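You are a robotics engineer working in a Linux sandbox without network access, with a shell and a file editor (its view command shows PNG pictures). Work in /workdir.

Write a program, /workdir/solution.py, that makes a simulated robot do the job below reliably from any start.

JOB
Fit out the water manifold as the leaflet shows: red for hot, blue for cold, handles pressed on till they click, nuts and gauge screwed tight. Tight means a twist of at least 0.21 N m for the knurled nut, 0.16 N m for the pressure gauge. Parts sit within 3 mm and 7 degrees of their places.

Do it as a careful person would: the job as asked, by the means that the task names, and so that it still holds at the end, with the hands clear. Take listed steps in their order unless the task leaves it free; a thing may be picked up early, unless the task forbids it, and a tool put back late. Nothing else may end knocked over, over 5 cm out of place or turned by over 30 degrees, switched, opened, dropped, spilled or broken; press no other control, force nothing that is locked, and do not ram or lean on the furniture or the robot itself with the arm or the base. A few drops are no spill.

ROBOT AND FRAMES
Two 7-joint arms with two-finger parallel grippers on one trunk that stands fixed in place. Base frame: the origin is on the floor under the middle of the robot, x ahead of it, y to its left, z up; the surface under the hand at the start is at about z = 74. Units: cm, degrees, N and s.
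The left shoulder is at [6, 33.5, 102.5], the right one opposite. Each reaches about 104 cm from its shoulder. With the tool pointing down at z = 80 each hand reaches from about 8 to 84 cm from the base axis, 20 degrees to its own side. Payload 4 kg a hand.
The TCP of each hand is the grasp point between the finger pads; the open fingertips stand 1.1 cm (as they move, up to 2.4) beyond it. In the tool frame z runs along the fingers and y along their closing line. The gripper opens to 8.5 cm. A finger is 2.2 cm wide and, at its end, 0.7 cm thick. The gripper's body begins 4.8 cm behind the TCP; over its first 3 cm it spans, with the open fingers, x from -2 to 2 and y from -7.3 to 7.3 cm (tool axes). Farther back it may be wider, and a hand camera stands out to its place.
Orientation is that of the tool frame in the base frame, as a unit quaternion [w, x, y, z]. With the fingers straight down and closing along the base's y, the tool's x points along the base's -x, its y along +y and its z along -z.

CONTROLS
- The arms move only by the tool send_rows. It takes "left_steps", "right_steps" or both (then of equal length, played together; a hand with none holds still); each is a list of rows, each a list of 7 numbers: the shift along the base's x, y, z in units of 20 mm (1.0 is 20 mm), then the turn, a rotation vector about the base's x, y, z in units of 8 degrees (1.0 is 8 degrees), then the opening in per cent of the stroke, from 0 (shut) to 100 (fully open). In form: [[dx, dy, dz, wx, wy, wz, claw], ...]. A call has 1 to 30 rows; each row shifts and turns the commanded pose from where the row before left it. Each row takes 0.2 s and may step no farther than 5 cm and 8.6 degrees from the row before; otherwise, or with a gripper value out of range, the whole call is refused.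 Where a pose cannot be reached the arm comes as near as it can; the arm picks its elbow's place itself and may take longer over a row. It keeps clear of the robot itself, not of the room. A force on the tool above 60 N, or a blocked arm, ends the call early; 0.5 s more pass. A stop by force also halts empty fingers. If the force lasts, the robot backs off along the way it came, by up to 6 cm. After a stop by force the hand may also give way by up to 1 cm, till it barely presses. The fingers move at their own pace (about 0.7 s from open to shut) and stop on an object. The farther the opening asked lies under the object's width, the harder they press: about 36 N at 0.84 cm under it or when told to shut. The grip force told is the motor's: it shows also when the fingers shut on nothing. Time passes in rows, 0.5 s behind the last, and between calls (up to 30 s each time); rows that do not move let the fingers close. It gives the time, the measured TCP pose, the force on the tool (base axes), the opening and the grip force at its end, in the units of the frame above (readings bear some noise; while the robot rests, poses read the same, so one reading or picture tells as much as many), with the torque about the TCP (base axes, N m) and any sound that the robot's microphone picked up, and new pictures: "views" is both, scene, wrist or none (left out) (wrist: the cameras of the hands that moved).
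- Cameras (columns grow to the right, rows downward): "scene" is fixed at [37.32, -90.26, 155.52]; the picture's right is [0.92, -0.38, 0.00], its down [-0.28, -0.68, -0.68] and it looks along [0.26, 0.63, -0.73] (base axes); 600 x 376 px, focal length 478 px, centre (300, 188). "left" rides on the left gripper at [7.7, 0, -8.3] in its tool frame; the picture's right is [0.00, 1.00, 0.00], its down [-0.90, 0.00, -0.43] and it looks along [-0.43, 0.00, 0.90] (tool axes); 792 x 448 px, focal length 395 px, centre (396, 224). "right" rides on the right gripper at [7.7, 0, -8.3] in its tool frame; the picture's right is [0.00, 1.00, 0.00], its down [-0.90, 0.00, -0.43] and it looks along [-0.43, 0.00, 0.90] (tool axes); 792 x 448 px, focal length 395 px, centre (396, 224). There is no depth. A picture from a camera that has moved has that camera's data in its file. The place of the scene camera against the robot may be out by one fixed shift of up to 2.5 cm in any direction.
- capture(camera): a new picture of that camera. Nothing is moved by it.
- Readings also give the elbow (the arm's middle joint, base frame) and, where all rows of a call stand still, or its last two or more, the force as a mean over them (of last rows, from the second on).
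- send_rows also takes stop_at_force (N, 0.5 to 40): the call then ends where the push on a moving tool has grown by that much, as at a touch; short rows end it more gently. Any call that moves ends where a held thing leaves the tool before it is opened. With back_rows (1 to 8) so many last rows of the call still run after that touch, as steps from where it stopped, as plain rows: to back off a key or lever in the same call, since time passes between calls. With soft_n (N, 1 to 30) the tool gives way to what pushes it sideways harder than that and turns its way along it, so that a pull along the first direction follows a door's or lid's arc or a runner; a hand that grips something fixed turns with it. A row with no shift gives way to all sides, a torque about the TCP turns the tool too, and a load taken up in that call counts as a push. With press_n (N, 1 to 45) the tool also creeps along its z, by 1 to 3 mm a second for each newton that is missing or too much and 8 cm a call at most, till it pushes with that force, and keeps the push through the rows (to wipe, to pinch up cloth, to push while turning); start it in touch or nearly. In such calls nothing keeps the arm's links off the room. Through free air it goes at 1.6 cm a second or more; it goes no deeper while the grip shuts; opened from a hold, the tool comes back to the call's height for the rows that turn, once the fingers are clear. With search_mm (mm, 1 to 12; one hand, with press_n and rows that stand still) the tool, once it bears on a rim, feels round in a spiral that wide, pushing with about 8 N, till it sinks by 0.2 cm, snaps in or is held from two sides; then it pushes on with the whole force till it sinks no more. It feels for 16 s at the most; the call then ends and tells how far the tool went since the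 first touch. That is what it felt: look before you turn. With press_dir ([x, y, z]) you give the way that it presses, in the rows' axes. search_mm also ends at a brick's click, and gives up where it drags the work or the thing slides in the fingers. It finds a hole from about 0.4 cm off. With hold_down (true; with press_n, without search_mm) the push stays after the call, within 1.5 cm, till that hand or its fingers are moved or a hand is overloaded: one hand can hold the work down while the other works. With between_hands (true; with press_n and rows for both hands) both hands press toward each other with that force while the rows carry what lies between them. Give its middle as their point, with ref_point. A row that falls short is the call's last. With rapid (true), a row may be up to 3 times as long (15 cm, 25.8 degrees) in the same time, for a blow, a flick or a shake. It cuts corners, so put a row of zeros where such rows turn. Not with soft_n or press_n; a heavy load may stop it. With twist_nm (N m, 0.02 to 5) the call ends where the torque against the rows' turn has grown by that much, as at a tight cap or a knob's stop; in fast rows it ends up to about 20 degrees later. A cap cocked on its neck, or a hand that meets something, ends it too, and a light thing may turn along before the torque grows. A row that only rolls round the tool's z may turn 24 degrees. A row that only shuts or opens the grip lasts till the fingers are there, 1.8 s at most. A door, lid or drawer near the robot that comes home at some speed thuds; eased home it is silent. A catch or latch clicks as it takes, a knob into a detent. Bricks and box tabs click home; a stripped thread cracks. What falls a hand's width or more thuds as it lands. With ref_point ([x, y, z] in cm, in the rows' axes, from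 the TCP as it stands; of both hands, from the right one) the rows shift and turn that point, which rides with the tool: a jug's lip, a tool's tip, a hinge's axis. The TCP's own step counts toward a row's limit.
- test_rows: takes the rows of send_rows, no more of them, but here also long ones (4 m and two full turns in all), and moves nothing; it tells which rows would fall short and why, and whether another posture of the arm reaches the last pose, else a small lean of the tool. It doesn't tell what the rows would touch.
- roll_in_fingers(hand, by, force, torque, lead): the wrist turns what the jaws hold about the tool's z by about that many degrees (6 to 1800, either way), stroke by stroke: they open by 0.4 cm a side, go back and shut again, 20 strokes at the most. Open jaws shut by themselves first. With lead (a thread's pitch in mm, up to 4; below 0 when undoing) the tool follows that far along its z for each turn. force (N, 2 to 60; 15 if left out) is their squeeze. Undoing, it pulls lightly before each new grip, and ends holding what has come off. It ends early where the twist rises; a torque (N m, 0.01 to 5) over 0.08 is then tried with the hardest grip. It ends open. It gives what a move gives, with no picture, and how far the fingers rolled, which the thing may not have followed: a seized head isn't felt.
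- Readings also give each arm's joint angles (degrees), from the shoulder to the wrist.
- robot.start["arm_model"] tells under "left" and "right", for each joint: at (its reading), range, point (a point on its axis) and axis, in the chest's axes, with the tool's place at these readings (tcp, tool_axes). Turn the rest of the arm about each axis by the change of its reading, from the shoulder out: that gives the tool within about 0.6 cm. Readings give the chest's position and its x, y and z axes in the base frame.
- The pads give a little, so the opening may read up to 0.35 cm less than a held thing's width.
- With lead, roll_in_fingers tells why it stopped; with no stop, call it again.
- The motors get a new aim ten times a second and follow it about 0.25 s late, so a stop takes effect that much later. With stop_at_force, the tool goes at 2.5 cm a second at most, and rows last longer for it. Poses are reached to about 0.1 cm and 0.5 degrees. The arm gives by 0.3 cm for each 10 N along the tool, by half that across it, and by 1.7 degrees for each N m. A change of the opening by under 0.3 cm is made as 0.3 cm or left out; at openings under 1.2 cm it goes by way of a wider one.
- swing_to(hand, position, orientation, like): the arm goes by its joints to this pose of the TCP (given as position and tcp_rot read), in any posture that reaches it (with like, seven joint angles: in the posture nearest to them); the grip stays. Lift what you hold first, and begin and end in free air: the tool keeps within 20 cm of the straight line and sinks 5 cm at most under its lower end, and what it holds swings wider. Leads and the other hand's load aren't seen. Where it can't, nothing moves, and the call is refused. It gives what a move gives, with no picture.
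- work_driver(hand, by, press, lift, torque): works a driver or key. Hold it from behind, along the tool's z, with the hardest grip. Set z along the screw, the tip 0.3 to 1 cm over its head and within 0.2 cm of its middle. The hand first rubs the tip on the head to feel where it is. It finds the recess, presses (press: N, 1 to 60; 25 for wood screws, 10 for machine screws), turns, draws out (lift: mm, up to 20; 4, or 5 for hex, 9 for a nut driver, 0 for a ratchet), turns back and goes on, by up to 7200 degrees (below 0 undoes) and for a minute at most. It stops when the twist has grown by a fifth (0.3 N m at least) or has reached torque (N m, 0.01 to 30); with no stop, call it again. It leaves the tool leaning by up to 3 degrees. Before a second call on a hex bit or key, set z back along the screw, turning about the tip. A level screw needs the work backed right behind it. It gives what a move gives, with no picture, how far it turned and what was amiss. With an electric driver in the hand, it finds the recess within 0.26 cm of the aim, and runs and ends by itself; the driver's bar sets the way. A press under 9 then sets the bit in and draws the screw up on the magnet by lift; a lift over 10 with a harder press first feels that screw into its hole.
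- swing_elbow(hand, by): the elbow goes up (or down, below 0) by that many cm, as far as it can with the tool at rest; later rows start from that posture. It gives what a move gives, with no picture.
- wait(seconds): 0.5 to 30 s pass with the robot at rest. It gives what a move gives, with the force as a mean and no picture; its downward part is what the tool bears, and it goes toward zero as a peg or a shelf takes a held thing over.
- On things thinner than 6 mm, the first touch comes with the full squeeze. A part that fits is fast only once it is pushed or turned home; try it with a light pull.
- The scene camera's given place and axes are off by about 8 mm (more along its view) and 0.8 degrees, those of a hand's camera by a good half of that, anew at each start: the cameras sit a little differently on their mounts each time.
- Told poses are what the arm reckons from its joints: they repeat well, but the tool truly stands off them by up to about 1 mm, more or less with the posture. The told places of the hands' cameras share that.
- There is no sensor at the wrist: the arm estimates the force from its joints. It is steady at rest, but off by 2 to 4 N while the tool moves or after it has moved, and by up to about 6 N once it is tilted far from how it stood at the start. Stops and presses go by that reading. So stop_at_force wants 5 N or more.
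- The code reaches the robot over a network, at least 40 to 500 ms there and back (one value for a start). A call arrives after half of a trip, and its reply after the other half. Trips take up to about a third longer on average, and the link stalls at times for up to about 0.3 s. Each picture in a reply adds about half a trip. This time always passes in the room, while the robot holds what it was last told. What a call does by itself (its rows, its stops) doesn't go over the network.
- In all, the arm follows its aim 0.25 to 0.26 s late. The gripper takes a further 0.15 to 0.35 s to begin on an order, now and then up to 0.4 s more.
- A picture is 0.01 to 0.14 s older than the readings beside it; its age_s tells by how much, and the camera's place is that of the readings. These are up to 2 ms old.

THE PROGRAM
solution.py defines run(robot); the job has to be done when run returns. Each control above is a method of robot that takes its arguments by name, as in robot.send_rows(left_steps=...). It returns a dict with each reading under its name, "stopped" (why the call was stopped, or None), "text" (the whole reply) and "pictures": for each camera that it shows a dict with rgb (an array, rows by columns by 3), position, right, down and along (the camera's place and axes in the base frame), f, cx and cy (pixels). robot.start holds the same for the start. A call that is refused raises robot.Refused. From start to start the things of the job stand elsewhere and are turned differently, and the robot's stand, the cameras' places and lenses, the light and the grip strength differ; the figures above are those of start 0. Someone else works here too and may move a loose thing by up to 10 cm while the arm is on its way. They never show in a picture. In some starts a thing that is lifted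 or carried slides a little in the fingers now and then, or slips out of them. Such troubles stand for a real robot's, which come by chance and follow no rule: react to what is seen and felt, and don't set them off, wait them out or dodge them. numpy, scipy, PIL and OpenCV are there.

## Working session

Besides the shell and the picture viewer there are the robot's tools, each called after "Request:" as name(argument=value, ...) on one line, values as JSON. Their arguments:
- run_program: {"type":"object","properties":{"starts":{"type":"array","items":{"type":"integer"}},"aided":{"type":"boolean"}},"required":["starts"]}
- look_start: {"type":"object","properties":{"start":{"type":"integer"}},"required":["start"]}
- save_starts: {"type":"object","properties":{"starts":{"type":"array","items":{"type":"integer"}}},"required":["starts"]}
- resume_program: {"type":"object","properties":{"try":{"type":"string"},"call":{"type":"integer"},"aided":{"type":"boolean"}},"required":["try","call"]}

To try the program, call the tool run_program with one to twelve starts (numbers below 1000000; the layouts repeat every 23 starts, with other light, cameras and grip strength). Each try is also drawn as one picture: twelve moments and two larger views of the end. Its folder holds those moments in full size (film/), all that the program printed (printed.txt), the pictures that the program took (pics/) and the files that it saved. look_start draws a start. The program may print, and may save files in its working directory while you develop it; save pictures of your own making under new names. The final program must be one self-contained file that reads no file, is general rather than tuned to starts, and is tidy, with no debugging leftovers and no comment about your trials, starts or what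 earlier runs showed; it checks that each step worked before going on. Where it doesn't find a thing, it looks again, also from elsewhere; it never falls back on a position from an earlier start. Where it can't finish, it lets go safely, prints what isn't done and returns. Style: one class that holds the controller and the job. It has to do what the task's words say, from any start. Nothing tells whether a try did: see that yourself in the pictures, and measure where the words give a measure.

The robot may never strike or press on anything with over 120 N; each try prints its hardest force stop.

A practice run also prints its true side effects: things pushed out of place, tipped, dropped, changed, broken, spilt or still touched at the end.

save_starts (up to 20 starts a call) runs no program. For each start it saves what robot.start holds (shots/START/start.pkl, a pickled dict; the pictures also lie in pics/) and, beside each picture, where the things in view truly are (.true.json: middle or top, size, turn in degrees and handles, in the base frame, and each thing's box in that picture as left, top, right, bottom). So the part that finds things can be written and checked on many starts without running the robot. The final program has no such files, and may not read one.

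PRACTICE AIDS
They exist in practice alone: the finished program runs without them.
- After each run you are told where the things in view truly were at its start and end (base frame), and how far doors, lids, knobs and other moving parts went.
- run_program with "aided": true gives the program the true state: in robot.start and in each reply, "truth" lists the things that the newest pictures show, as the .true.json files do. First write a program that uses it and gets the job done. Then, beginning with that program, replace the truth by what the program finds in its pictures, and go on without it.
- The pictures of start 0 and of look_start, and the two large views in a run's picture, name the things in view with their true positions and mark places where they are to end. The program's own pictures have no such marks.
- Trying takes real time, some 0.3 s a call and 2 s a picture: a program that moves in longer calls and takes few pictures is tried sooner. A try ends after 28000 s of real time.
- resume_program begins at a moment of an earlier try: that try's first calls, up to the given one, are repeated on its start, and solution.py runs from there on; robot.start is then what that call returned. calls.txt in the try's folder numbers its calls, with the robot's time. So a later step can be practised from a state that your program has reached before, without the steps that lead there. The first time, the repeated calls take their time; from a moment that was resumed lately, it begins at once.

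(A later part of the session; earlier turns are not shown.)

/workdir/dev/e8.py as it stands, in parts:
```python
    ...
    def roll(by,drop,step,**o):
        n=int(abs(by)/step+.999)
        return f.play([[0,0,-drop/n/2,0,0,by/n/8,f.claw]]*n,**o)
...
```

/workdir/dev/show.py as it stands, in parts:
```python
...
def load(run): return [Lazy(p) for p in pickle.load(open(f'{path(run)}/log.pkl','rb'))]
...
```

```bash
cd /workdir; sed -n 830,1170p dev/main.py
```

```text
            eye = SHOULDER + turn("z", bearing) @ [reach, 0, 7.5]
            yaw = 180.0 + bearing
            views.append(self.look([(eye - tool_axes(yaw, -25) @ CAMERA_PLACE, yaw, -25.0)]))
        return views

    def spot_manifold(self, views):
        """The manifold's rough pose: a wood and brass oblong with table all round it."""
        counts = self.plan_view(views, BOARD_TOP)
        total = np.maximum(counts[1:].sum(0), 1)
        warm, green = (counts[WARM] + counts[RED] + counts[BLUE]) / total, counts[GREEN] / total
        offsets = np.stack(np.meshgrid(*[np.arange(-22, 22.1, CELL)] * 2, indexing="ij"), 2)
        best = (-np.inf,)
        for yaw in np.arange(-30, 30.1, 1.0):
            local = np.abs(offsets @ turn("z", yaw)[:2, :2])
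            outside = np.maximum(local[..., 0] - 8.5, local[..., 1] - 15)
            rim, surround = (outside < 0) & (outside > -1.5), (outside > 0) & (outside < 1.5)
            inside = (rim / rim.sum() + (outside < 0) / (outside < 0).sum()) / 2
            score = cv2.filter2D(warm - green, -1, inside) + cv2.filter2D(green - warm, -1, surround / surround.sum())
            cell = np.unravel_index(score.argmax(), score.shape)
            best = max(best, (score[cell], yaw, MAP_X[cell], MAP_Y[cell]))
        score, yaw, x, y = best
        axes = turn("z", yaw)
        return Record(kind="board", centre=np.array([x, y, TABLE]) - axes @ [5.0, 0, 0], axes=axes, score=score)

    def view_manifold(self):
        """Pictures of the manifold from four sides, which also show how the camera sits on the hand."""
        above = self.manifold.centre + self.manifold.axes @ [2.0, 0.0, 19.0]
        return [self.look([(above, yaw, 0.0)]) for yaw in (280.0, 200.0, 120.0, 50.0)]

    def measure_manifold(self, views):
        """Finds the manifold's exact pose and the camera's seat together; returns how well they fit."""
        for _ in range(3):
            for self.manifold.kind, reaches in (("slab", (1.5, 1.2, 1.0, 1.0, 0.8, 0.6, 0.5, 0.4, 0.3)),
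                                                ("board", (0.4, 0.3, 0.2, 0.2)),
                                                ("manifold", (0.2, 0.15, 0.12, 0.1, 0.1, 0.1, 0.1))):
                self.fit(self.manifold, views, (1, 1, 1e-3, 1e-3, 1e-3, 2), reaches, calibrate=True)
            support = np.median([self.edge_support(self.manifold, view) for view in views[-4:]])
            if support > 0.65:
                break
        return support

    def map_scene(self, views):
        """Maps the table top and the heights of the manifold and of the leaflets on it."""
        counts = self.plan_view(views, 0.0)
        green, sure = opened(counts[GREEN] > 0, 0.5), opened(counts[GREEN] > 0.4 * counts[1:].sum(0), 1.0)
        _, labels, stats, _ = cv2.connectedComponentsWithStats(sure.astype(np.uint8))
        top = labels == 1 + stats[1:, cv2.CC_STAT_AREA].argmax()
        table = footprint(np.c_[MAP_X[top], MAP_Y[top]])
        self.board = footprint(placed(self.manifold, box(*manifold_boxes()[0])))
        self.covered = table & ~green & ~widened(self.board, 1.5)
        broad = cv2.morphologyEx(self.covered.astype(np.uint8), cv2.MORPH_OPEN, np.ones((33, 33), np.uint8)) > 0
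        ramp = np.zeros(MAP_X.shape, np.float32)
        for row in range(1, len(ramp)):
            ramp[row] = np.where(broad[row] | (ramp[row - 1] > 8) & ~green[row], ramp[row - 1] + 2.05 * CELL, 0)
        self.solid_heights = TABLE + np.minimum(ramp, 27.5)
        for bounds in manifold_boxes():
            self.raise_map(self.solid_heights, placed(self.manifold, box(*bounds)))
        self.table = table & (ramp < 3)
        self.covered &= ~widened(ramp > 0, 1.0)

    @staticmethod
    def raise_map(heights, solid):
        cells = footprint(solid)
        heights[cells] = np.maximum(heights[cells], solid[:, 2].max())

    def map_clutter(self, views):
        """Maps the pipe rack and, as clutter, all else that is seen to cover the table."""
        pipes = np.array([part.centre[:2] for part in self.loose if part.kind == "pipe" and lean(part) < 10])
        if len(pipes) > 1:
            along, across = np.linalg.svd(pipes - pipes.mean(0))[2]
            offsets = np.stack([MAP_X, MAP_Y], 2) - pipes.mean(0)
            rack = self.covered & (np.abs(offsets @ along) < 20) & (np.abs(offsets @ across) < 2.2)
            self.rack = opened(rack & ~self.under([part for part in self.loose if part.kind != "pipe"], 0.25), 0.75)
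        cells = self.covered & ~widened(self.rack, 1.0)
        points, heights = np.stack([MAP_X, MAP_Y, np.full(MAP_X.shape, TABLE)], 2)[cells], widened(self.heights(), 0.25)
        cells[cells] = np.any([self.in_sight(points, self.camera(view)[0], heights)
                               & (self.sample(view.open, self.project(view, points)) > 0) for view in views], 0)
        self.clutter = opened(cells & ~self.under(self.loose, 1.5), 0.5)

    @staticmethod
    def under(parts, margin):
        """The map's cells under and round some parts."""
        return widened(np.any([footprint(corners(part)) for part in parts] + [np.zeros(MAP_X.shape, bool)], 0), margin)

    def heights(self, parts=None):
        """The height map with some parts on it, or all."""
        heights = np.maximum(self.solid_heights, TABLE + RACK_TOP * self.rack + CLUTTER_TOP * self.clutter)
        for part in self.loose + self.fitted if parts is None else parts:
            for solid in SHAPES[part.kind].solids:
                self.raise_map(heights, placed(part, solid))
        return heights.astype(np.float32)

    def study_scene(self):
        """Finds the manifold and the parts, and maps what is in the way."""
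        self.park_left_arm()
        for _ in range(3):
            self.take_easy_posture()
            views = self.survey()
            self.learn_table_colour(views)
            self.manifold = self.spot_manifold(views)
            views += self.view_manifold()
            if self.measure_manifold(views) > 0.55:
                break
        else:
            raise RuntimeError("the manifold was not found")
        self.open_sites = self.sites()
        self.map_scene(views)
        doubts = self.take_stock(views)
        self.map_clutter(views)
        self.clear_up(doubts)

    def refit(self, part, views):
        """A copy of a loose part, corrected and scored by new pictures."""
        spread = (0.4, 0.4, 1e-3, 1e-3, 1e-3, 8) if part.level else (0.15, 0.15, 0.1, 3, 3, 3)
        return self.judge(self.fit(posed(part), views, spread, (0.5, 0.3, 0.2, 0.12, 0.08, 0.08)), views)

    def missing(self):
        """How many parts of each kind and colour are wanted and not found."""
        return (Counter((site.kind, site.colour) for site in self.open_sites)
                - Counter((part.kind, part.colour) for part in self.loose))

    def take_stock(self, views, least=SURE):
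        """Brings the list of loose parts up to date with new pictures; returns the finds that stay in doubt."""
        kept, shaky = [], []
        for part in self.loose:
            seen = self.views_of(part.centre, views)
            checked = self.refit(part, seen) if seen else part
            if not seen or checked.score > SURE:
                kept.append(checked)
            elif checked.score > 0.4 or len(seen) < 2:
                shaky.append(posed(part, score=SURE + 0.001))
        self.loose, doubts = kept, []
        for part in sorted(self.detect(views) + shaky, key=lambda part: -part.score):
            if all(np.linalg.norm(part.centre - other.centre) > 1.5 for other in self.loose):
                wanted = part.score > least and self.missing()[part.kind, part.colour]
                (self.loose if wanted else doubts).append(part)
        bare = opened(self.plan_view(views, 0.0)[GREEN] > 0, 0.5)
        self.clutter = opened(self.clutter & ~bare & ~self.under(self.loose, 1.5), 0.5)
        return doubts

    def look_around(self, point, least=SURE):
        """Looks at a place from three sides, and takes stock."""
        views, bearing = [], azimuth(point - SHOULDER)
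        for side in (-60, 0, 60):
            yaw = 180 + bearing + side
            eye = np.r_[point[:2], TABLE + 30] + turn("z", bearing + 1.5 * side) @ [-3 if side == 0 else 8, 0, 0]
            for _ in range(12):
                place = eye - tool_axes(yaw, -20) @ CAMERA_PLACE
                if posture(place, yaw, -20)[1] < 1.5:
                    break
                eye = eye + 0.12 * (np.array([55, -30, eye[2]]) - eye)
            self.travel((place, yaw, -20.0), 8.5, views="wrist")
            views.append(self.view())
        return self.take_stock(views, least)

    def clear_up(self, doubts, least=SURE):
        """Looks closer at doubtful finds while a part of their colour is missing."""
        for _ in range(6):
            missing = self.missing()
            colours = {colour for _, colour in missing} | ({"brass"} if missing["gauge", "plain"] else set())
            doubts = [part for part in doubts if part.colour in colours]
            if not doubts:
                break
            point = min(doubts, key=lambda part: np.linalg.norm(part.centre - self.manifold.centre) / 100 - part.score).centre
            self.look_around(point, least)
            doubts = [part for part in doubts if np.linalg.norm(part.centre - point) > 7]

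    def look_everywhere(self, least=SURE):
        self.travel((np.array([45.0, -40.0, 100.0]), 180.0, 0.0), 8.5)
        self.clear_up(self.take_stock(self.survey() + self.view_manifold(), least), least)

    # ---------------------------------------------------------------- planning

    def room(self, parts):
        """Height maps with these parts on them and everything widened, by the widening."""
        heights = self.heights(parts)
        return {radius: widened(heights, radius) for radius in (0.0, 0.25, 0.5, 0.75)}

    def all_but(self, *parts):
        return [other for other in self.loose + self.fitted if all(other is not part for part in parts)]

    def mates(self, site):
        """The fitted parts that the part for a site goes on."""
        return [other for other in self.fitted if np.linalg.norm((other.centre - site.centre)[:2]) < 1.5]

    def outlook(self, part):
        """The room as it will be, at worst, when a part's turn comes."""
        order = list(PARTS)
        return self.room(self.fitted + [site for site in self.open_sites if order.index(site.kind) <= order.index(part.kind)])

    @staticmethod
    def clear(room, squeeze, pose, widths):
        """Whether the hand is free at a pose, with its fingers anywhere between some openings."""
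        axes = tool_axes(*pose[1:])
        for points, radius, margin in zip(hand_points(*np.round(widths, 1)), (squeeze.pads, squeeze.body), (0.08, 0.4)):
            points = pose[0] + points @ axes.T
            if (points[:, 2] - room[radius][cell_of(points)]).min() < margin:
                return False
        return True

    @staticmethod
    def grip_on(part, yaw, pitch, aside=0.0):
        """Where the tool has to be to take a part with this yaw and pitch, and how wide the part is there.

        aside: how far off the part's axis the pads take it, along the way that the tool is headed.
        """
        axes, kind = tool_axes(yaw, pitch), PARTS[part.kind]
        crosswise = abs(part.axes[:, 2] @ axes[:, 1]) < 0.2
        by_body = crosswise or aside and part.kind == "handle"
        spans = ((placed(part, SHAPES[part.kind].solids[0]) if by_body else corners(part)) - part.centre) @ axes[:, 1]
        point = part.centre + (kind.grip * part.axes[:, 2] if by_body else axes[:, 1] * (spans.max() + spans.min()) / 2)
        point = point + aside * turn("z", yaw)[:, 0]
        sin, cos = abs(np.sin(np.radians(pitch))), np.cos(np.radians(pitch))
        depth = kind.depth if pitch == 0 and lean(part) < 10 else max(kind.depth, 0.9)
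        share = min(1.0, (point[2] - corners(part)[:, 2].min() - 0.15) / (depth * cos + 1.1 * sin))
        width = np.ptp(spans)
        inside = np.array([np.sign(pitch) * 1.1 * (1 - share), 0, tip_length(width) - share * depth])
        return point - axes @ inside, width, crosswise and not aside

    def holds(self, part, room, anyhow=False):
        """The ways in which the hand can take a part where it is, easiest first; with anyhow, also askew."""
        round_part = part.kind != "handle" and not 6 < lean(part) < 174
        square = 0.0 if round_part else azimuth(part.axes[:, 0 if part.kind == "handle" else 2])
        grips = [*product(square + np.arange(0, 360, 15 if round_part or anyhow else 90), PITCHES, [0])]
        if anyhow and part.kind == "handle":
            grips += product((square, square + 180), PITCHES[:1], (-2.35, 2.35))
        elif anyhow and round_part:
            grips += product(np.arange(0, 360, 10), PITCHES, (-0.6, 0.6))
        ways = [part]
        if part.kind in ("pipe", "ferrule"):
            ways = [way for way in (part, posed(part, axes=part.axes @ turn("x", 180))) if lean(way) < 174]
        misses = [pose for centre, pose in self.misses if np.linalg.norm(centre - part.centre) < 1]
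        found, yaw_now = [], self.yaw
        for way, (yaw, pitch, aside) in product(ways, grips):
            place, width, crosswise = self.grip_on(way, yaw, pitch, aside)
            yaw, strain = posture(place, yaw, pitch)
            if width > 7.4 or strain + posture(place + 5 * UP, yaw, pitch, 73.2)[1] == np.inf:
                continue
            for squeeze in SQUEEZES:
                if self.clear(room, squeeze, (place, yaw, pitch), (width, width + squeeze.play)):
                    ahead = turn("z", yaw)[:, 0] @ way.axes[:, 2]
                    skew = 0 if round_part else round(abs((yaw - square + 45) % 90 - 45))
                    failed = sum(abs(yaw - pose[1]) < 25 and abs(pitch - pose[2]) < 20 for pose in misses)
                    found.append(Record(
                        part=way, pose=(place, yaw, pitch), aside=aside, skew=skew, width=width,
                        opening=width + squeeze.play, squeeze=squeeze,
                        lean=np.degrees(np.arctan2(ahead, way.axes[2, 2])) if crosswise and not skew else None,
                        cost=strain + squeeze.cost + abs(aside) + 3 * (skew > 0) + skew / 10 + abs(pitch) / 16
                        + abs(yaw - yaw_now) / 300 + 3 * failed ** 2))
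                    break
        return sorted(found, key=lambda hold: hold.cost)

    @staticmethod
    def carried(hold, yaw, pitch, centre):
        """The tool pose that brings a held part's middle to a point, and the part as it is there."""
        swing = tool_axes(yaw, pitch) @ tool_axes(*hold.pose[1:]).T
        return ((centre + swing @ (hold.pose[0] - hold.part.centre), yaw, pitch),
                posed(hold.part, centre=centre, axes=swing @ hold.part.axes))

    def way_onto(self, site, hold, room):
        """The best tool pose for fitting a part straight from a hold, with its cost, or None."""
        if hold.lean is None:
            return None
        pitch = hold.pose[2] + hold.lean
        if abs(pitch) > PARTS[site.kind].slant + 1 or site.kind == "handle" and hold.width > 2:
            return None
        options = []
        for yaw in azimuth(self.manifold.axes[:, 0]) + np.arange(0, 360, 180 if site.kind == "handle" else 15):
            (place, _, _), _ = self.carried(hold, yaw, pitch, site.centre)
            yaw, strain = posture(place, yaw, pitch)
            strain += posture(place + UP * (PARTS[site.kind].entry + 2.5), yaw, pitch, 73.0)[1]
            for squeeze in SQUEEZES[:2]:
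                if strain < np.inf and self.clear(room, squeeze, (place, yaw, pitch), (hold.width, hold.width + 0.9)):
                    options.append((strain / 2 + squeeze.cost + abs(yaw - 180) / 120, yaw, place))
                    break
        cost, yaw, place = min(options, key=lambda option: option[0], default=(None,) * 3)
        return None if cost is None else (cost, (place, yaw, pitch))

    def free_spots(self, room, start, end):
        """Bare places on the table within easy reach, handiest between two points first."""
        bare = (self.table & (room[0.25] < TABLE + 0.1)).astype(np.uint8)
        radius = cv2.distanceTransform(bare, cv2.DIST_L2, 5) * CELL
        spots = np.stack([MAP_X, MAP_Y, np.full(MAP_X.shape, TABLE)], 2)
        reach = np.linalg.norm((spots - SHOULDER)[..., :2], axis=2)
        cost = (np.linalg.norm(spots - start, axis=2) + np.linalg.norm(spots - end, axis=2)) / 6 - np.minimum(radius, 8)
        cost[(radius < 3.5) | (reach < 30) | (reach > 70)] = np.inf
        chosen = []
        while len(chosen) < 60 and cost.min() < np.inf:
            chosen.append(spots[np.unravel_index(cost.argmin(), cost.shape)])
            cost[np.linalg.norm(spots - chosen[-1], axis=2) < 4] = np.inf
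        return chosen

    def ways_down(self, hold, swing, spots, room):
        """Tool poses that set a part down on bare places after pitching it by an angle, easiest first: cost, pose, part."""
        pitch, options = hold.pose[2] + swing, []
        for yaw in range(0, 360, 20) if -60 < pitch < 51 else ():
            (offset, _, _), part = self.carried(hold, yaw, pitch, resting(self.carried(hold, yaw, pitch, 0 * UP)[1], 0).centre)
            for rank, spot in enumerate(spots):
                counted, strain = posture(spot + offset, yaw, pitch)
                if strain < 3.5:
                    options.append((strain + rank / 25 + abs(counted - hold.pose[1]) / 200, (spot + offset, counted, pitch),
                                    posed(part, centre=spot + part.centre)))
        return (option for option in sorted(options, key=lambda option: option[0])
                if self.clear(room, SQUEEZES[0], option[1], (hold.width, hold.width + 1.2)))

    def plan(self, part, stage, site=None, away=None):
        """A move for a part, or None.

        "fit" it on a site, "stand" it up, "lay" it where it can be stood up, or "shift" it to where it
        stays easy to take, and away from another part.
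        """
        room = self.room(self.all_but(part))
        later = self.outlook(part) if stage == "shift" else self.room(self.all_but(part, *self.mates(site)))
        spots = [] if stage == "fit" else self.free_spots(room, part.centre, (site or part).centre)
        spots = [spot for spot in spots if away is None or np.linalg.norm(spot - away.centre) > 13]

        def serves(then):
            if stage == "stand":
                return any(self.way_onto(site, hold, later) for hold in self.holds(then, room)[:12] if hold.cost < 5)
            if stage == "lay":
                return any(hold.lean is not None and hold.cost < 5 and any(self.ways_down(hold, hold.lean, spots, room))
                           for hold in self.holds(then, room))
            return any(hold.cost < 1.5 for hold in self.holds(then, later))

        def way(hold):
            if stage == "fit":
                return self.way_onto(site, hold, later)
            if stage == "stand":
                swings = [] if hold.lean is None or part.kind == "pipe" else [hold.lean]
            elif stage == "shift" or lean(part) < 115 or hold.lean is None:
                swings = [0]
            else:
                side = SHAPES[part.kind].rests[0] or 90
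                swings = [hold.lean - side, hold.lean + side]
            ways = (found for swing in swings for found in self.ways_down(hold, wrap(swing), spots, room))
            ways = islice(ways, 300) if stage == "lay" else islice(ways, 0, 90, 5)
            return next(((cost, pose) for cost, pose, then in ways if serves(then)), None)

        anyhow = stage in ("lay", "shift")
        tries = ((hold, way(hold)) for hold in self.holds(part, room, anyhow)[:12 if anyhow else None])
        options = list(islice((option for option in tries if option[1]), 4 if stage == "fit" else 2))
```

```bash
cd /workdir; sed -n 1170,1460p dev/main.py; cat dev/d2.py
```

```text
        options = list(islice((option for option in tries if option[1]), 4 if stage == "fit" else 2))
        if not options:
            return None
        hold, (cost, pose) = min(options, key=lambda option: option[0].cost + option[1][0])
        return Record(stage=stage, part=part, hold=hold, pose=pose, cost=hold.cost + cost)

    def plan_clearing(self, part):
        """A move that takes a neighbour out of a part's way, or None."""
        near = [other for other in self.loose if other is not part and np.linalg.norm(other.centre - part.centre) < 14
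                and (other.kind != "pipe" or lean(other) > 10)]
        near.sort(key=lambda other: np.linalg.norm(other.centre - part.centre))
        for group in [[other] for other in near] + [near]:
            if self.holds(part, self.room(self.all_but(part, *group)), anyhow=True):
                for other in group:
                    if plan := self.plan(other, "shift", away=part):
                        return plan
        return None

    def plan_rescue(self):
        """A move that saves a part from being hemmed in by those that are fitted before it, or None."""
        for part in self.loose:
            later = self.outlook(part)
            if part.kind == "pipe" or any(hold.cost < 5 for hold in self.holds(part, later)):
                continue
            now, then = (self.holds(part, room, anyhow=True) for room in (self.room(self.fitted), later))
            if now and (not then or then[0].cost > now[0].cost + 2):
                if plan := self.plan(part, "shift") or self.plan_clearing(part):
                    return plan
        return None

    def next_plan(self, site):
        """The easiest move toward fitting any part that belongs on a site, or None."""
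        parts = [part for part in self.loose if (part.kind, part.colour) == (site.kind, site.colour)]
        best = None
        for stage, detour in (("fit", 0), ("stand", 12), ("lay", 24)):
            for part in parts:
                plan = self.plan(part, stage, site) if best is None or best.cost > detour else None
                if plan and (best is None or plan.cost + detour < best.cost):
                    best = posed(plan, cost=plan.cost + detour)
        return best or next(filter(None, map(self.plan_clearing, parts)), None)

    # ---------------------------------------------------------------- handling

    def in_hand(self):
        """The held part in the base frame."""
        return posed(self.held, centre=self.tcp + self.axes @ self.held.centre, axes=self.axes @ self.held.axes)

    def pose_for(self, centre, yaw, pitch):
        """The tool pose that brings the held part's middle to a point."""
        return centre - tool_axes(yaw, pitch) @ self.held.centre, yaw, pitch

    def pick(self, plan):
        """Takes a part, after a last look at it. Returns whether it is in the hand."""
        hold = plan.hold
        _, yaw, pitch = hold.pose
        retry = any(np.linalg.norm(centre - plan.part.centre) < 0.6 for centre, _ in self.misses)
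        self.travel(hold.pose, hold.opening, views="wrist")
        self.misses.append((plan.part.centre, hold.pose))
        part = self.refit(hold.part, [self.view()])
        unsure = part.score < LIKELY - 0.05 or np.linalg.norm(part.centre - hold.part.centre) > 0.6
        if unsure and not retry:
            return False
        if unsure or pitch > 20:
            part = hold.part
        if part.kind == "handle" or 6 < lean(part) < 174:
            yaw += azimuth((part.axes @ hold.part.axes.T)[:, 0])
        place, width, _ = self.grip_on(part, yaw, pitch, hold.aside)
        self.move([(np.r_[place[:2], self.tcp[2]], yaw, pitch)])
        if self.lower((place + 0.3 * UP, yaw, pitch), 10, stride=0.5):
            return False
        self.settle_at((place, yaw, pitch))
        place, axes = self.tcp, self.axes
        self.set_opening(0)
        if not (0.8 if hold.skew else width - 0.45) < self.width < width + 0.35:
            self.set_opening(hold.opening)
            return False
        centre = (part.centre - place) @ axes
        centre[1] -= (self.grip_on(part, yaw, pitch, hold.aside)[0] - place) @ axes[:, 1]
        self.held = posed(part, centre=centre, axes=axes.T @ part.axes, width=self.width)
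        self.loose = [other for other in self.loose if other is not plan.part]
        self.misses.pop()
        return True

    def release(self, play):
        part = self.in_hand()
        self.held = None
        self.set_opening(part.width + play)
        return part

    def set_down(self, pose):
        """Sets the held part down on the table."""
        self.travel(pose)
        place, yaw, pitch = pose
        axes = tool_axes(yaw, pitch)
        place = place + UP * (TABLE - corners(posed(self.held, centre=place + axes @ self.held.centre,
                                                    axes=axes @ self.held.axes))[:, 2].min())
        if not self.lower((place + 0.5 * UP, yaw, pitch), 8, stride=0.5):
            self.lower((place - 0.15 * UP, yaw, pitch), 6, stride=0.12)
        self.loose.append(posed(resting(self.release(1.2), TABLE), level=True))

    def put_back(self):
        """Sets the held part down on a bare place nearby, to take it afresh."""
        room = self.room(self.all_but())
        hold = Record(part=self.in_hand(), pose=self.pose, width=self.width)
        way = next(self.ways_down(hold, 0.0, self.free_spots(room, self.tcp, self.tcp), room), None)
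        if way is None:
            raise RuntimeError("there is no place to set it down")
        self.set_down(way[1])

    def put_on(self, site, pose):
        """Brings the held part onto its place and pushes it home; returns whether it went there."""
        kind = PARTS[site.kind]
        seat, yaw, pitch = self.pose_for(site.centre, *pose[1:])
        self.travel(pose)
        self.heard = ""
        for _ in range(2):
            self.settle_at((seat + UP * (kind.entry + 0.7), yaw, pitch))
            self.lower((seat - 0.1 * UP, yaw, pitch), 7, stride=0.25)
            if site.kind == "handle":
                for force in (35, 45, 45):
                    if "snap" not in self.heard:
                        self.press(force, **({"search_mm": 4} if self.tcp[2] > seat[2] + 0.45 else {}))
                if "snap" in self.heard or self.tcp[2] < seat[2] + kind.leeway:
                    return True
            else:
                if self.tcp[2] > seat[2] + 0.25:
                    self.press(10, search_mm=5)
                if self.tcp[2] > seat[2] + 0.3:
                    self.lower((np.r_[self.tcp[:2], seat[2] - 0.1], yaw, pitch), 9)
                if self.tcp[2] < seat[2] + kind.leeway:
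                    return True
            self.rise_to(seat[2] + kind.entry + 0.7)
        return False

    def stroke(self, site, play, longest):
        """The least pitch, and the yaws from first to last, of a good stroke that screws a part in."""
        room, middle = self.room(self.all_but(*self.mates(site))), 180 + azimuth(site.centre - SHOULDER)
        squeeze, best = Record(pads=0.0, body=0.0), (0.0, [])
        for pitch in (0, -3, -6, -10, -15, -20):
            run, runs = [], [[]]
            for yaw in middle + np.arange(105, -106, -15):
                place, width, _ = self.grip_on(site, yaw, pitch)
                free = posture(place, yaw, pitch)[1] < np.inf and self.clear(room, squeeze, (place, yaw, pitch), (width + play,))
                run = (run + [yaw])[-longest:] if free else []
                runs.append(run)
            run = max(runs, key=lambda run: (len(run), -abs(np.mean(run or 0) - middle - 30)))
            if len(run) > len(best[1]) + 2 * (len(best[1]) > 3):
                best = (pitch, run)
        return best if len(best[1]) > 2 else (0.0, [middle + 45, middle + 30, middle + 15])

    def screw(self, site):
        """Screws a nut or the gauge in, stroke by stroke, and tightens it; returns whether it is tight."""
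        kind = PARTS[site.kind]
        (pitch, yaws), (last_pitch, last_yaws) = self.stroke(site, 0.5, 15), self.stroke(site, 1.6, 3)
        width, turned = self.grip_on(site, yaws[0], pitch)[1], 0.0

        def at(yaw, pitch, ahead=0.0):
            depth = min(kind.screw, THREAD_PITCH * (turned + ahead) / 360)
            return self.grip_on(posed(site, centre=site.centre - UP * depth), yaw, pitch)[0], yaw, pitch

        def regrip(yaw, pitch):
            self.set_opening(width + 0.6)
            shares = np.linspace(0, 1, int(abs(yaw - self.yaw) / 30) + 2)
            self.move([at(self.yaw + share * (yaw - self.yaw), self.pitch + share * (pitch - self.pitch))
                       for share in shares], stride=1.0)
            self.settle_at(at(yaw, pitch), 0.08)
            self.set_opening(width - 0.3)
            if abs(self.width - width) > 0.35:
                raise RuntimeError(f"the {site.kind} is not between the fingers")

        def tighten():
            regrip(last_yaws[0], last_pitch)
            self.reading = self.robot.roll_in_fingers(hand="right", by=30, force=40, torque=kind.twist)
            self.set_opening(width + 0.6)
            return "torque" in str(self.reading["stopped"])

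        full, stops = 360 * kind.screw / THREAD_PITCH, 0
        while turned < 2 * full and stops < 8:
            regrip(yaws[0], pitch)
            stopped = self.play(self.rows_along([at(yaw, pitch, yaws[0] - yaw) for yaw in yaws[1:]], sweep=8.5), twist_nm=0.35)
            turned += yaws[0] - self.yaw
            stops += bool(stopped)
            if (stopped or turned > 1.05 * full) and (turned > 0.7 * full or stops > 4) and tighten():
                return True
        self.set_opening(width + 0.6)
        return False

    # ---------------------------------------------------------------- the job

    def sites(self):
        """What goes where, in the leaflet's order."""
        def site(kind, colour, x, y):
            return Record(kind=kind, colour=colour, axes=self.manifold.axes,
                          centre=placed(self.manifold, np.array([x, y, PARTS[kind].seat])))

        sides = [("red" if y > 0 else "blue", y) for y in BRANCHES]
        return ([site("handle", colour, STEM_X, y) for colour, y in sides] + [site("gauge", "plain", PORT_X, 0)]
                + [site("pipe", colour, 0, y) for colour, y in sides]
                + [site("ferrule", "brass", 0, y) for y in BRANCHES] + [site("nut", "plain", 0, y) for y in BRANCHES])

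    def carry_out(self, plan, site=None):
        """Makes a planned move, and finds the part again if that goes wrong; returns whether the part is now fitted."""
        try:
            if not self.pick(plan):
                lost_at = plan.part.centre
            elif plan.stage != "fit":
                self.set_down(plan.pose)
                lost_at = self.loose[-1].centre if plan.hold.skew else None
            elif self.put_on(site, plan.pose):
                self.release(0.7)
                tight = not PARTS[site.kind].screw or self.screw(site)
                self.fitted.append(posed(site, centre=site.centre - UP * PARTS[site.kind].screw, tight=tight))
                self.look([(self.tcp + 6 * UP, self.yaw, self.pitch)])
                return True
            else:
                self.put_back()
                lost_at = self.loose[-1].centre
        except (RuntimeError, self.robot.Refused) as trouble:
            lost_at = self.tcp
            self.recover(str(trouble))
        if lost_at is not None:
            self.look_around(lost_at)
        return False

    def recover(self, trouble):
        """Gets the hand free and empty after a move that did not get through."""
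        if "left the tool" in trouble or self.held and self.width < 0.5:
            self.held = None
        if self.held is None:
            self.set_opening(min(self.width + 0.6, 8.5))
        self.rise_to(self.tcp[2] + 6)
        if "out of reach" in trouble:
            self.take_easy_posture()
        if self.held:
            self.put_back()

    def install(self, site):
        """Fits the part that belongs on a site; returns whether it is fitted."""
        searches = [SURE, LIKELY]
        for _ in range(16):
            try:
                plan = self.next_plan(site)
                if plan is None:
                    if not searches:
                        break
                    self.look_everywhere(searches.pop(0))
                elif self.carry_out(plan, site):
                    return True
            except (RuntimeError, self.robot.Refused) as trouble:
                self.recover(str(trouble))
        return False

    def do_job(self):
        self.study_scene()
        for _ in range(6):
            plan = self.plan_rescue()
            if plan is None:
                break
            self.carry_out(plan)
        for _ in range(2):
            for site in list(self.open_sites):
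                underneath = {"ferrule": 1, "nut": 2}.get(site.kind, 0)
                if len(self.mates(site)) == underneath and self.install(site):
                    self.open_sites = [other for other in self.open_sites if other is not site]
        self.travel((self.manifold.centre + 22 * UP, 180.0, 0.0), 8.5)
        self.view_manifold()

    def run(self):
        try:
            self.do_job()
            self.travel((np.array([45.0, -40.0, 100.0]), 180.0, 0.0), 8.5)
        except (RuntimeError, self.robot.Refused) as trouble:
            print(f"Stopped: {trouble}")
        for site in self.open_sites:
            print(f"Not done: the {site.colour} {site.kind} at {site.centre.round(1)}")
        for part in self.fitted:
            if not part.tight:
                print(f"Not tight: the {part.kind} at {part.centre.round(1)}")


def run(robot):
    ManifoldFitter(robot).run()


import pickle, traceback, time
class Tap:
    def __init__(s, robot): s.r=robot; s.start=robot.start; s.calls=[]; s.tag=''; s.Refused=robot.Refused
    def __getattr__(s, name):
        def call(**kw):
            out=getattr(s.r,name)(**kw)
            s.calls.append(dict(name=name,tag=s.tag,kw={k:(len(v) if k.endswith('steps') else v) for k,v in kw.items()},**{k:v for k,v in out.items() if k not in('pictures','text') and not k.startswith(('left','chest'))}))
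            return out
        return call
class Dbg(ManifoldFitter):
    def say(s,*a):
        s.notes.append(f"[{len(s.robot.calls)} t{s.reading.get('time',0):.0f} v{len(s.log)}] "+' '.join(str(x) for x in a))
    def make_view(s,picture,tcp,width):
        last=s.robot.calls[-1]
        p=dict(picture); p['jpg']=cv2.imencode('.jpg',p.pop('rgb'),[cv2.IMWRITE_JPEG_QUALITY,97,cv2.IMWRITE_JPEG_SAMPLING_FACTOR,cv2.IMWRITE_JPEG_SAMPLING_FACTOR_444])[1]
        s.log.append(dict(p,tcp=tcp,w=width,name=s.robot.tag,truth=last.get('truth'),J=s.reading['right_joint angles'],held=s.held and posed(s.held),call=len(s.robot.calls),
                          loose=[posed(q) for q in s.loose],fitted=[posed(q) for q in s.fitted]))
        return super().make_view(picture,tcp,width)
def brief(x):
    if isinstance(x,Record):
        if hasattr(x,'stage'): return f"<{x.stage} {brief(x.part)} hold{np.round(x.hold.pose[1:])} sk{x.hold.skew} as{x.hold.aside} -> {x.pose[0].round(1)}{np.round(x.pose[1:])}>"
        if hasattr(x,'kind') and not x.kind: return 'none'
        if hasattr(x,'kind'): return f"{x.kind}{x.centre.round(2)} l{lean(x):.0f}"+(f" s{x.score:.2f}" if hasattr(x,'score') else '')
        return '..'
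    if isinstance(x,np.ndarray): return str(x.round(2))
    if isinstance(x,(tuple,list)): return '('+','.join(brief(y) for y in x[:4])+')'
    if isinstance(x,(float,np.floating)): return f"{x:.2f}"
    return str(x)
def traced(name):
    def method(s,*a,**k):
        tag,s.robot.tag=s.robot.tag,name
        try: out=getattr(ManifoldFitter,name)(s,*a,**k)
        except Exception as e: s.say(name,brief(a),'RAISED',repr(e)[:200]); raise
        finally: s.robot.tag=tag
        s.say(name,brief(a) if name not in QUIET else '','=>',brief(out),'| tcp',s.tcp.round(2),'w',s.width)
        return out
    setattr(Dbg,name,method)
QUIET=('pick','set_down','put_on','screw','check_hold','refresh','clear_up')
for n in TRACE if 'TRACE' in globals() else ('study_scene','next_plan','pick','set_down','put_on','press','check_hold','screw','look_around','look_everywhere','install','plan_rescue','put_back','recover','clear_up','check_site','take_off','inspect'):
    if hasattr(ManifoldFitter,n): traced(n)
def run(robot):
    np.set_printoptions(suppress=True,linewidth=200)
    f=Dbg(Tap(robot)); f.log=[]; f.notes=[]
    try: f.run()
    except Exception: f.notes.append(traceback.format_exc()); print(traceback.format_exc()[-400:])
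    finally:
        open('notes.txt','w').write('\n'.join(f.notes))
        pickle.dump(f.log,open('log.pkl','wb')); pickle.dump(f.robot.calls,open('calls.pkl','wb'))
        pickle.dump({k:v for k,v in vars(f).items() if k not in('robot','log','notes','reading')},open('state.pkl','wb'))
```

```bash
cd /workdir; cat dev/calls.py; cat dev/ev.py; cat dev/off.py; python - <<'E'
import pickle,numpy as np
for s in (4,8,21):
    import glob
    f=glob.glob(f'runs/019_start{s}/**/calls.pkl',recursive=True)[0]
    c=pickle.load(open(f,'rb'))
    last=None
    for i,x in enumerate(c):
        if x['name']=='roll_in_fingers':
            p=np.round(x['right_position'][:2])
            key=[k for k in x if 'roll' in k]
            if last is None or np.linalg.norm(p-last)>3: print('\n',s,p,end=': ')
            last=p
            print((i,(x['stopped'] or '-')[:9],[x[k] for k in key], x['right_grip_width']),end=' ')
E
```

```text
import sys; sys.path.insert(0,'dev')
from show import *
from scipy.spatial.transform import Rotation
np.set_printoptions(suppress=True,precision=2,linewidth=200)
C=pickle.load(open(f'{path(sys.argv[1])}/calls.pkl','rb'))
base={'name','tag','kw','time','right_position','right_tcp_rot','right_force','right_ft_torque','right_grip_width','right_finger_force','right_joint angles','right_elbow','truth','stopped'}
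for i in eval(sys.argv[2]):
    c=C[i]
    if 'right_position' not in c: print(i,c['name']); continue
    A=Rotation.from_quat(np.roll(c['right_tcp_rot'],-1)).as_matrix()
    kw={k:v for k,v in c['kw'].items() if k not in('views','hand','press_dir')}
    print(i,c['tag'],c['name'] if c['name']!='send_rows' else '',*[f'{k[:9]}={v}' for k,v in kw.items()],f"t{c['time']:.0f}",np.array(c['right_position']),f"y{np.degrees(np.arctan2(A[1,1],A[0,1]))-90:.0f} p{np.degrees(np.arctan2(-A[2,0],-A[2,2])):.1f} w{c['right_grip_width']}",'F',np.round(c['right_force']),
      ('J',np.round(c['right_joint angles']).astype(int).tolist()) if len(sys.argv)>3 else '',(c['stopped'] or '')[:110],{k[:60]:str(v)[:200] for k,v in c.items() if k not in base} or '')
import sys,glob,re
for d in sorted(glob.glob(f'runs/{sys.argv[1]}_start*'),key=lambda d:int(d.split('start')[1])):
    N=open(d+'/notes.txt').read().split('\n'); out=[]; plan=''
    for l in N:
        head=l.split(']')[0][1:]; v=head.split()[-1] if head else ''; rest=l.split('] ',1)[-1]
        if rest.startswith('next_plan'):
            plan=rest.split('=> ')[-1].split(' | ')[0]
            if plan=='None': out.append(f"{v} NOPLAN {re.match(r'next_plan .(\w+)',rest)[1]}")
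        elif 'RAISED' in l: out.append(f"{v} c{head.split()[0]} {rest.split()[0]} {l.split('RAISED')[1][14:75]}")
        elif re.match(r'(pick|put_on|screw|check_site|inspect)\b.*=> (False|None)',rest): out.append(f"{v} c{head.split()[0]} {rest.split()[0]}F "+(re.sub(r'\s+',' ',plan)[:75] if not rest.startswith('screw') else ''))
        elif 'Traceback' in l or 'Error' in l and not l.startswith('['): out.append(l)
    print(d.split('start')[1]+':',' ; '.join(out))
import sys; sys.path.insert(0,'dev')
from show import *
import main; from main import *
import time,glob
np.set_printoptions(suppress=True,precision=2,linewidth=170)
PAL=np.array([[0,0,0],[60,140,60],[0,0,255],[255,60,0],[0,170,230],[170,170,170],[255,255,255],[70,70,70]],np.uint8)
def fitter(): return ManifoldFitter(Record(start={}))
def views(f,L): return [f.make_view(p,p['tcp'],p['w']) for p in L]
def draw(f,v,p,things,boxes=False,crop=None,scale=1):
    im=cv2.resize(p['rgb'][:,:,::-1].copy(),None,fx=scale,fy=scale,interpolation=cv2.INTER_CUBIC)
    for t in things:
        for q in f.outline(v,t)[1]: 
            x,y=((q+0.5)*scale-0.5).round().astype(int)
            if 0<=x<im.shape[1] and 0<=y<im.shape[0]: cv2.circle(im,(int(x),int(y)),0 if scale<3 else 1,(255,255,0),-1)
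    if boxes:
        for b in boxes:
            h=cv2.convexHull(((f.project(v,b)+.5)*scale-.5).astype(np.int32)); cv2.polylines(im,[h],True,(255,0,255),1)
    if crop is not None:
        c=f.project(v,crop[0]); r=crop[1]*v.focal/np.linalg.norm(crop[0]-f.camera(v)[0])
        im=cv2.getRectSubPix(im,(int(2*r*scale),)*2,tuple(((c+.5)*scale-.5).tolist())); im=cv2.resize(im,(crop[2],)*2,interpolation=cv2.INTER_AREA if im.shape[0]>crop[2] else cv2.INTER_LINEAR)
    return im
def setup(r,sl=slice(0,8),cl=slice(8,12)):
    L=load(r); f=fitter(); V=views(f,L); f.learn_table_colour(V[sl]); f.manifold=f.spot_manifold(V[sl]); c0=f.manifold.centre.copy()
    sup=f.measure_manifold(V[sl]+V[cl])
    print(r,c0[:2],f.manifold.centre[:2],round(azimuth(f.manifold.axes[:,0]),2),round(sup,2),f.mount.place-CAMERA_PLACE,Rotation.from_matrix(CAMERA_AXES.T@f.mount.axes).as_rotvec(degrees=True))
    return f,L,views(f,L)

def truth(L):
    T=[]
    for p in L:
        for t in p.get('truth') or []:
            if not any(t['name']==u['name'] and np.linalg.norm(np.subtract(t['centre'],u['centre']))<0.5 for u in T): T.append(t)
    return T
def compare(parts,T,verbose=False):
    out=[];used=set()
    for p in parts:
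        c=[(np.linalg.norm(p.centre-t['centre']),i) for i,t in enumerate(T) if p.kind in t['name'] and (p.colour not in('red','blue') or p.colour in t['name'])]
        d,i=min(c,default=(99,0))
        if d<1.5: used.add(i)
        if verbose or d>0.2 or p.score<0.62: print('   ',p.kind,p.colour,p.centre,round(lean(p)),'score',round(p.score,2),p.level,'err',(p.centre-T[i]['centre']) if d<1.5 else 'NONE')
        if d<1.5: out.append((p.kind,*(p.centre-T[i]['centre']),p.score))
    for i,t in enumerate(T):
        if i not in used and any(k in t['name'] for k in('handle','nut','gauge','ferrule',' pipe')): print('    MISSED',t)
    return out
def hmap(H,f=None):
    im=cv2.applyColorMap((np.clip((H-74)/10,0,1)**0.6*255).astype(np.uint8),cv2.COLORMAP_JET)
    if f is not None: im[~f.table&(H<74.1)]=0
    return im[::-1,::-1].copy()
def restore(run):
    f=fitter(); vars(f).update(pickle.load(open(f'{path(run)}/state.pkl','rb'))); return f,load(run)
def nearest(T,part):
    c=[(np.linalg.norm(part.centre-t['centre']),i) for i,t in enumerate(T or []) if part.kind in t['name']]
    d,i=min(c,default=(99,0)); return T[i] if d<2.5 else None
def held_at(v,p): h=p['held']; return posed(h,centre=v.tcp+v.tool@h.centre,axes=v.tool@h.axes)
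HOME={'right_position':[50,-30,100],'right_tcp_rot':[0,1,0,0],'right_joint angles':[0]*7,'right_grip_width':8.5}
def at(run,i):
    f,L=restore(run); f.reading=dict(HOME); f.loose=L[i]['loose']; f.fitted=L[i]['fitted']; f.held=None
    f.open_sites=[s for s in f.sites() if not any(s.kind==q.kind and np.linalg.norm(s.centre-q.centre)<1 for q in f.fitted)]
    return f,L

 4 [ 68. -24.]: (229, 'the twist', [1.0], 7.37) (242, 'the twist', [1.0], 7.29) (255, 'the twist', [1.0], 7.29) (266, 'the twist', [1.0], 7.29) (278, 'the twist', [1.0], 7.29) (290, 'the twist', [1.0], 7.29) (301, 'the twist', [1.0], 7.29) (314, 'the twist', [1.0], 7.29) 
 4 [ 57. -13.]: (479, 'the twist', [13.0], 4.8) (492, 'the twist', [1.0], 4.8) (503, 'the twist', [17.0], 4.8) (516, 'the twist', [16.0], 4.8) (528, 'the twist', [17.0], 4.8) (540, 'the twist', [18.0], 4.8) (553, '-', [30.0], 4.76) (564, 'the twist', [17.0], 4.8) (575, 'the twist', [17.0], 4.68) (587, 'the twist', [17.0], 4.8) (600, '-', [30.0], 4.76) 
 4 [ 57. -19.]: (657, '-', [30.0], 4.68) (668, '-', [30.0], 4.68) (679, '-', [30.0], 4.68) (690, 'the twist', [1.0], 4.68) (704, '-', [30.0], 4.68) (715, '-', [30.0], 4.76) (726, '-', [30.0], 4.76) (739, '-', [30.0], 4.76) (750, 'the twist', [1.0], 4.8) 
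 4 [ 58. -28.]: (808, 'the twist', [1.0], 4.8) (822, '-', [30.0], 4.76) (833, 'the twist', [11.0], 4.72) (846, '-', [30.0], 4.76) (858, 'the twist', [18.0], 4.8) (871, '-', [30.0], 4.76) (882, '-', [30.0], 4.76) (894, '-', [30.0], 4.76) 
 4 [ 58. -34.]: (950, '-', [30.0], 4.72) (962, '-', [30.0], 4.68) (973, 'the twist', [1.0], 4.6) (985, 'the twist', [1.0], 4.6) (996, '-', [30.0], 4.68) (1008, 'the twist', [1.0], 4.68) (1019, 'the twist', [1.0], 4.68) (1030, 'the twist', [2.0], 4.68) (1043, 'the twist', [1.0], 4.68) (1055, 'the twist', [2.0], 4.68) (1066, '-', [30.0], 4.68) 
 8 [ 78. -29.]: (243, 'the twist', [2.0], 7.36) (255, 'the twist', [2.0], 7.33) (269, 'the twist', [1.0], 7.36) (284, 'the twist', [1.0], 7.33) (297, 'the twist', [1.0], 7.33) (311, 'the twist', [1.0], 7.39) (323, 'the twist', [1.0], 7.36) (334, 'the twist', [1.0], 7.33) 
 8 [ 68. -18.]: (506, '-', [30.0], 4.77) (518, '-', [30.0], 4.67) (530, '-', [30.0], 4.61) (542, '-', [30.0], 4.61) (553, 'the twist', [1.0], 4.61) (565, '-', [30.0], 4.61) (576, '-', [30.0], 4.61) (588, 'the twist', [1.0], 4.61) (601, '-', [30.0], 4.61) 
 8 [ 67. -24.]: (672, '-', [30.0], 4.64) (684, '-', [30.0], 4.77) (697, 'the twist', [11.0], 4.74) (708, 'the twist', [1.0], 4.8) (719, '-', [30.0], 4.77) (730, '-', [30.0], 4.77) (743, '-', [30.0], 4.77) (755, '-', [30.0], 4.77) (768, 'the twist', [1.0], 4.8) (779, '-', [30.0], 4.8) 
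 8 [ 68. -33.]: (836, 'the twist', [1.0], 4.61) (847, 'the twist', [2.0], 4.67) (858, 'the twist', [2.0], 4.67) (872, '-', [30.0], 4.67) (883, 'the twist', [1.0], 4.8) (895, '-', [30.0], 4.8) (907, 'the twist', [1.0], 4.8) 
 8 [ 68. -39.]: (981, 'the twist', [11.0], 4.61) (992, '-', [30.0], 4.77) (1003, '-', [30.0], 4.77) (1016, '-', [30.0], 4.77) (1028, 'the twist', [1.0], 4.8) (1040, '-', [30.0], 4.77) (1051, 'the twist', [1.0], 4.8) (1062, 'the twist', [1.0], 4.8) (1074, '-', [30.0], 4.77) (1086, 'the twist', [1.0], 4.8) (1097, 'the twist', [1.0], 4.8) 
 21 [ 68. -13.]: (231, '-', [30.0], 7.36) (243, 'the twist', [0.0], 7.2) (254, 'the twist', [1.0], 7.23) (266, 'the twist', [1.0], 7.23) (277, 'the twist', [1.0], 7.23) (288, 'the twist', [1.0], 7.23) (300, 'the twist', [2.0], 7.23) (311, 'the twist', [1.0], 7.23) (323, 'the twist', [1.0], 7.23) 
 21 [58. -3.]: (486, '-', [30.0], 4.67) (497, '-', [30.0], 4.61) (510, 'the twist', [1.0], 4.61) (521, '-', [30.0], 4.61) (534, 'the twist', [1.0], 4.61) (546, '-', [30.0], 4.61) (558, 'the twist', [1.0], 4.74) (569, 'the twist', [1.0], 4.67) (582, 'the twist', [1.0], 4.67) (593, '-', [30.0], 4.67) (604, 'the twist', [1.0], 4.67) (615, 'the twist', [1.0], 4.67) 
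 21 [58. -9.]: (677, 'the twist', [17.0], 4.67) (689, '-', [30.0], 4.67) (702, 'the twist', [0.0], 4.61) (715, '-', [30.0], 4.67) (726, '-', [30.0], 4.61) (738, 'the twist', [1.0], 4.61) (749, '-', [30.0], 4.61) (762, '-', [30.0], 4.61) (775, 'the twist', [1.0], 4.61) (787, 'the twist', [1.0], 4.61) 
 21 [ 58. -18.]: (851, 'the twist', [17.0], 4.8) (865, '-', [30.0], 4.77) (878, '-', [30.0], 4.67) (890, 'the twist', [17.0], 4.74) (902, '-', [30.0], 4.74) (914, 'the twist', [17.0], 4.74) (928, 'the twist', [17.0], 4.67) 
 21 [ 58. -24.]: (990, 'the twist', [1.0], 4.67) (1003, 'the twist', [11.0], 4.74) (1016, '-', [30.0], 4.77) (1027, '-', [30.0], 4.77) (1042, 'the twist', [1.0], 4.8) (1056, '-', [30.0], 4.77) (1068, 'the twist', [1.0], 4.8) (1080, 'the twist', [1.0], 4.8) (1092, '-', [30.0], 4.8) (1103, 'the twist', [1.0], 4.8) 
```

```bash
cd /workdir; python - <<'E'
import pickle,numpy as np,glob
from scipy.spatial.transform import Rotation
for s,rng in ((8,range(440,556)),(4,range(610,692))):
    f=glob.glob(f'runs/019_start{s}/**/calls.pkl',recursive=True)[0]
    c=pickle.load(open(f,'rb'))
    for i in rng:
        x=c[i]
        if x['name']=='roll_in_fingers' or 'twist_nm' in x['kw']:
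            A=Rotation.from_quat(np.roll(x['right_tcp_rot'],-1)).as_matrix()
            A0=Rotation.from_quat(np.roll(c[i-1]['right_tcp_rot'],-1)).as_matrix()
            y=lambda A: np.degrees(np.arctan2(A[1,1],A[0,1]))-90
            print(i,x['name'][:4],round((y(A0)-y(A))%360),'z',x['right_position'][2],'w',c[i-1]['right_grip_width'],x['right_grip_width'],'ff',c[i-1]['right_finger_force'],x['right_finger_force'],'T',x['right_ft_torque'],'F',x['right_force'],(x['stopped'] or '')[:90], {k:v for k,v in x.items() if 'roll' in k or 'heard' in k})
E
```

```text
469 send 210 z 83.2 w 3.17 3.14 ff 17.7 17.5 T [-0.31, -0.16, -0.02] F [0.6, 0.9, 1.4]  {}
476 send 210 z 83.1 w 3.17 3.14 ff 17.1 17.1 T [0.09, -0.19, 0.04] F [-0.4, -0.7, 3.0]  {}
482 send 211 z 83.0 w 3.14 3.14 ff 16.9 21.3 T [-0.09, -0.05, -0.19] F [-0.7, -3.0, 2.6]  {}
488 send 210 z 82.89 w 3.14 3.14 ff 16.8 20.7 T [0.01, -0.19, -0.23] F [-1.3, 0.1, 3.7]  {}
494 send 210 z 82.83 w 3.14 3.14 ff 16.8 16.8 T [-0.2, -0.21, 0.04] F [0.9, 0.2, 3.0]  {}
501 send 51 z 82.79 w 3.14 3.07 ff 17.4 18.4 T [-0.34, -0.36, -0.12] F [-0.4, 0.8, 2.7] stopped in row 9 (right hand): the torque grew by the amount asked; the commanded pose is  {}
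506 roll 30 z 82.76 w 3.17 4.77 ff 17.0 0.1 T [0.21, -0.29, 0.0] F [-1.4, -1.8, 1.3]  {'fingers rolled': 30.0}
512 send 210 z 82.77 w 3.14 3.14 ff 16.6 19.1 T [-0.02, 0.05, 0.29] F [2.7, 0.8, 1.5]  {}
518 roll 30 z 82.78 w 3.14 4.67 ff 17.3 0.0 T [0.03, 0.04, 0.0] F [-0.2, 0.2, 1.0]  {'fingers rolled': 30.0}
525 send 93 z 82.72 w 3.07 3.14 ff 17.3 18.2 T [-0.32, -0.28, -0.07] F [-2.0, 1.6, 3.5] stopped in row 15 (right hand): the torque grew by the amount asked; the commanded pose is {}
530 roll 30 z 82.81 w 3.07 4.61 ff 17.1 0.0 T [-0.11, 0.02, -0.03] F [-0.3, -0.1, 2.2]  {'fingers rolled': 30.0}
537 send 209 z 82.81 w 3.07 3.07 ff 17.4 17.3 T [-0.18, -0.13, 0.29] F [-0.8, 0.6, 2.3]  {}
542 roll 30 z 82.79 w 3.07 4.61 ff 17.1 0.0 T [-0.15, -0.17, -0.06] F [-1.1, 0.0, 1.4]  {'fingers rolled': 30.0}
548 send 210 z 82.82 w 3.07 3.04 ff 16.8 16.7 T [0.03, -0.21, 0.2] F [-0.5, -0.4, 2.5]  {}
553 roll 1 z 82.74 w 3.07 4.61 ff 17.2 0.1 T [-0.13, -0.25, -0.07] F [-1.5, 1.0, 2.1] the twist at the wrist rose to the torque asked for {'fingers rolled': 1.0}
622 send 210 z 83.23 w 3.12 3.04 ff 18.2 18.7 T [-0.27, 0.28, 0.0] F [1.3, 4.0, -1.0]  {}
628 send 210 z 83.14 w 3.04 3.04 ff 18.7 18.7 T [-0.28, 0.13, 0.0] F [1.8, -1.7, -2.2]  {}
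634 send 210 z 82.99 w 3.04 3.04 ff 19.2 18.6 T [-0.24, -0.25, -0.05] F [-0.5, 1.7, -5.1]  {}
640 send 210 z 82.92 w 3.04 3.04 ff 18.8 18.8 T [-0.27, -0.13, 0.1] F [1.0, -1.1, -0.9]  {}
646 send 210 z 82.85 w 3.08 3.04 ff 18.4 18.9 T [-0.59, -0.09, -0.05] F [-0.9, 3.2, 0.4]  {}
652 send 40 z 82.8 w 3.04 3.12 ff 19.2 17.8 T [-0.14, 0.0, 0.04] F [-0.5, -0.1, 0.4] stopped in row 7 (right hand): the torque grew by the amount asked; the commanded pose is  {}
657 roll 37 z 82.76 w 3.12 4.68 ff 18.6 0.0 T [-0.39, -0.15, -0.02] F [-1.4, 1.6, -1.2]  {'fingers rolled': 30.0}
663 send 44 z 82.82 w 3.12 3.12 ff 18.3 19.8 T [-0.11, -0.01, 0.1] F [0.4, 0.1, -1.9] stopped in row 7 (right hand): the torque grew by the amount asked; the commanded pose is  {}
668 roll 39 z 82.75 w 3.12 4.68 ff 18.1 0.0 T [-0.29, 0.02, 0.09] F [0.1, 1.1, -2.2]  {'fingers rolled': 30.0}
674 send 209 z 82.86 w 3.12 3.16 ff 18.5 18.3 T [-0.41, 0.13, 0.16] F [0.4, 2.4, 0.6]  {}
679 roll 39 z 82.83 w 3.16 4.68 ff 18.1 0.1 T [-0.6, 0.18, -0.04] F [0.8, 3.1, -0.9]  {'fingers rolled': 30.0}
685 send 45 z 82.79 w 3.16 3.08 ff 18.4 19.7 T [-0.46, -0.1, -0.04] F [-0.4, 2.7, 0.5] stopped in row 8 (right hand): the torque grew by the amount asked; the commanded pose is  {}
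690 roll 12 z 82.81 w 3.16 4.68 ff 17.9 0.0 T [-0.43, 0.02, 0.05] F [-0.3, 2.5, -1.3] the twist at the wrist rose to the torque asked for {'fingers rolled': 1.0}
```

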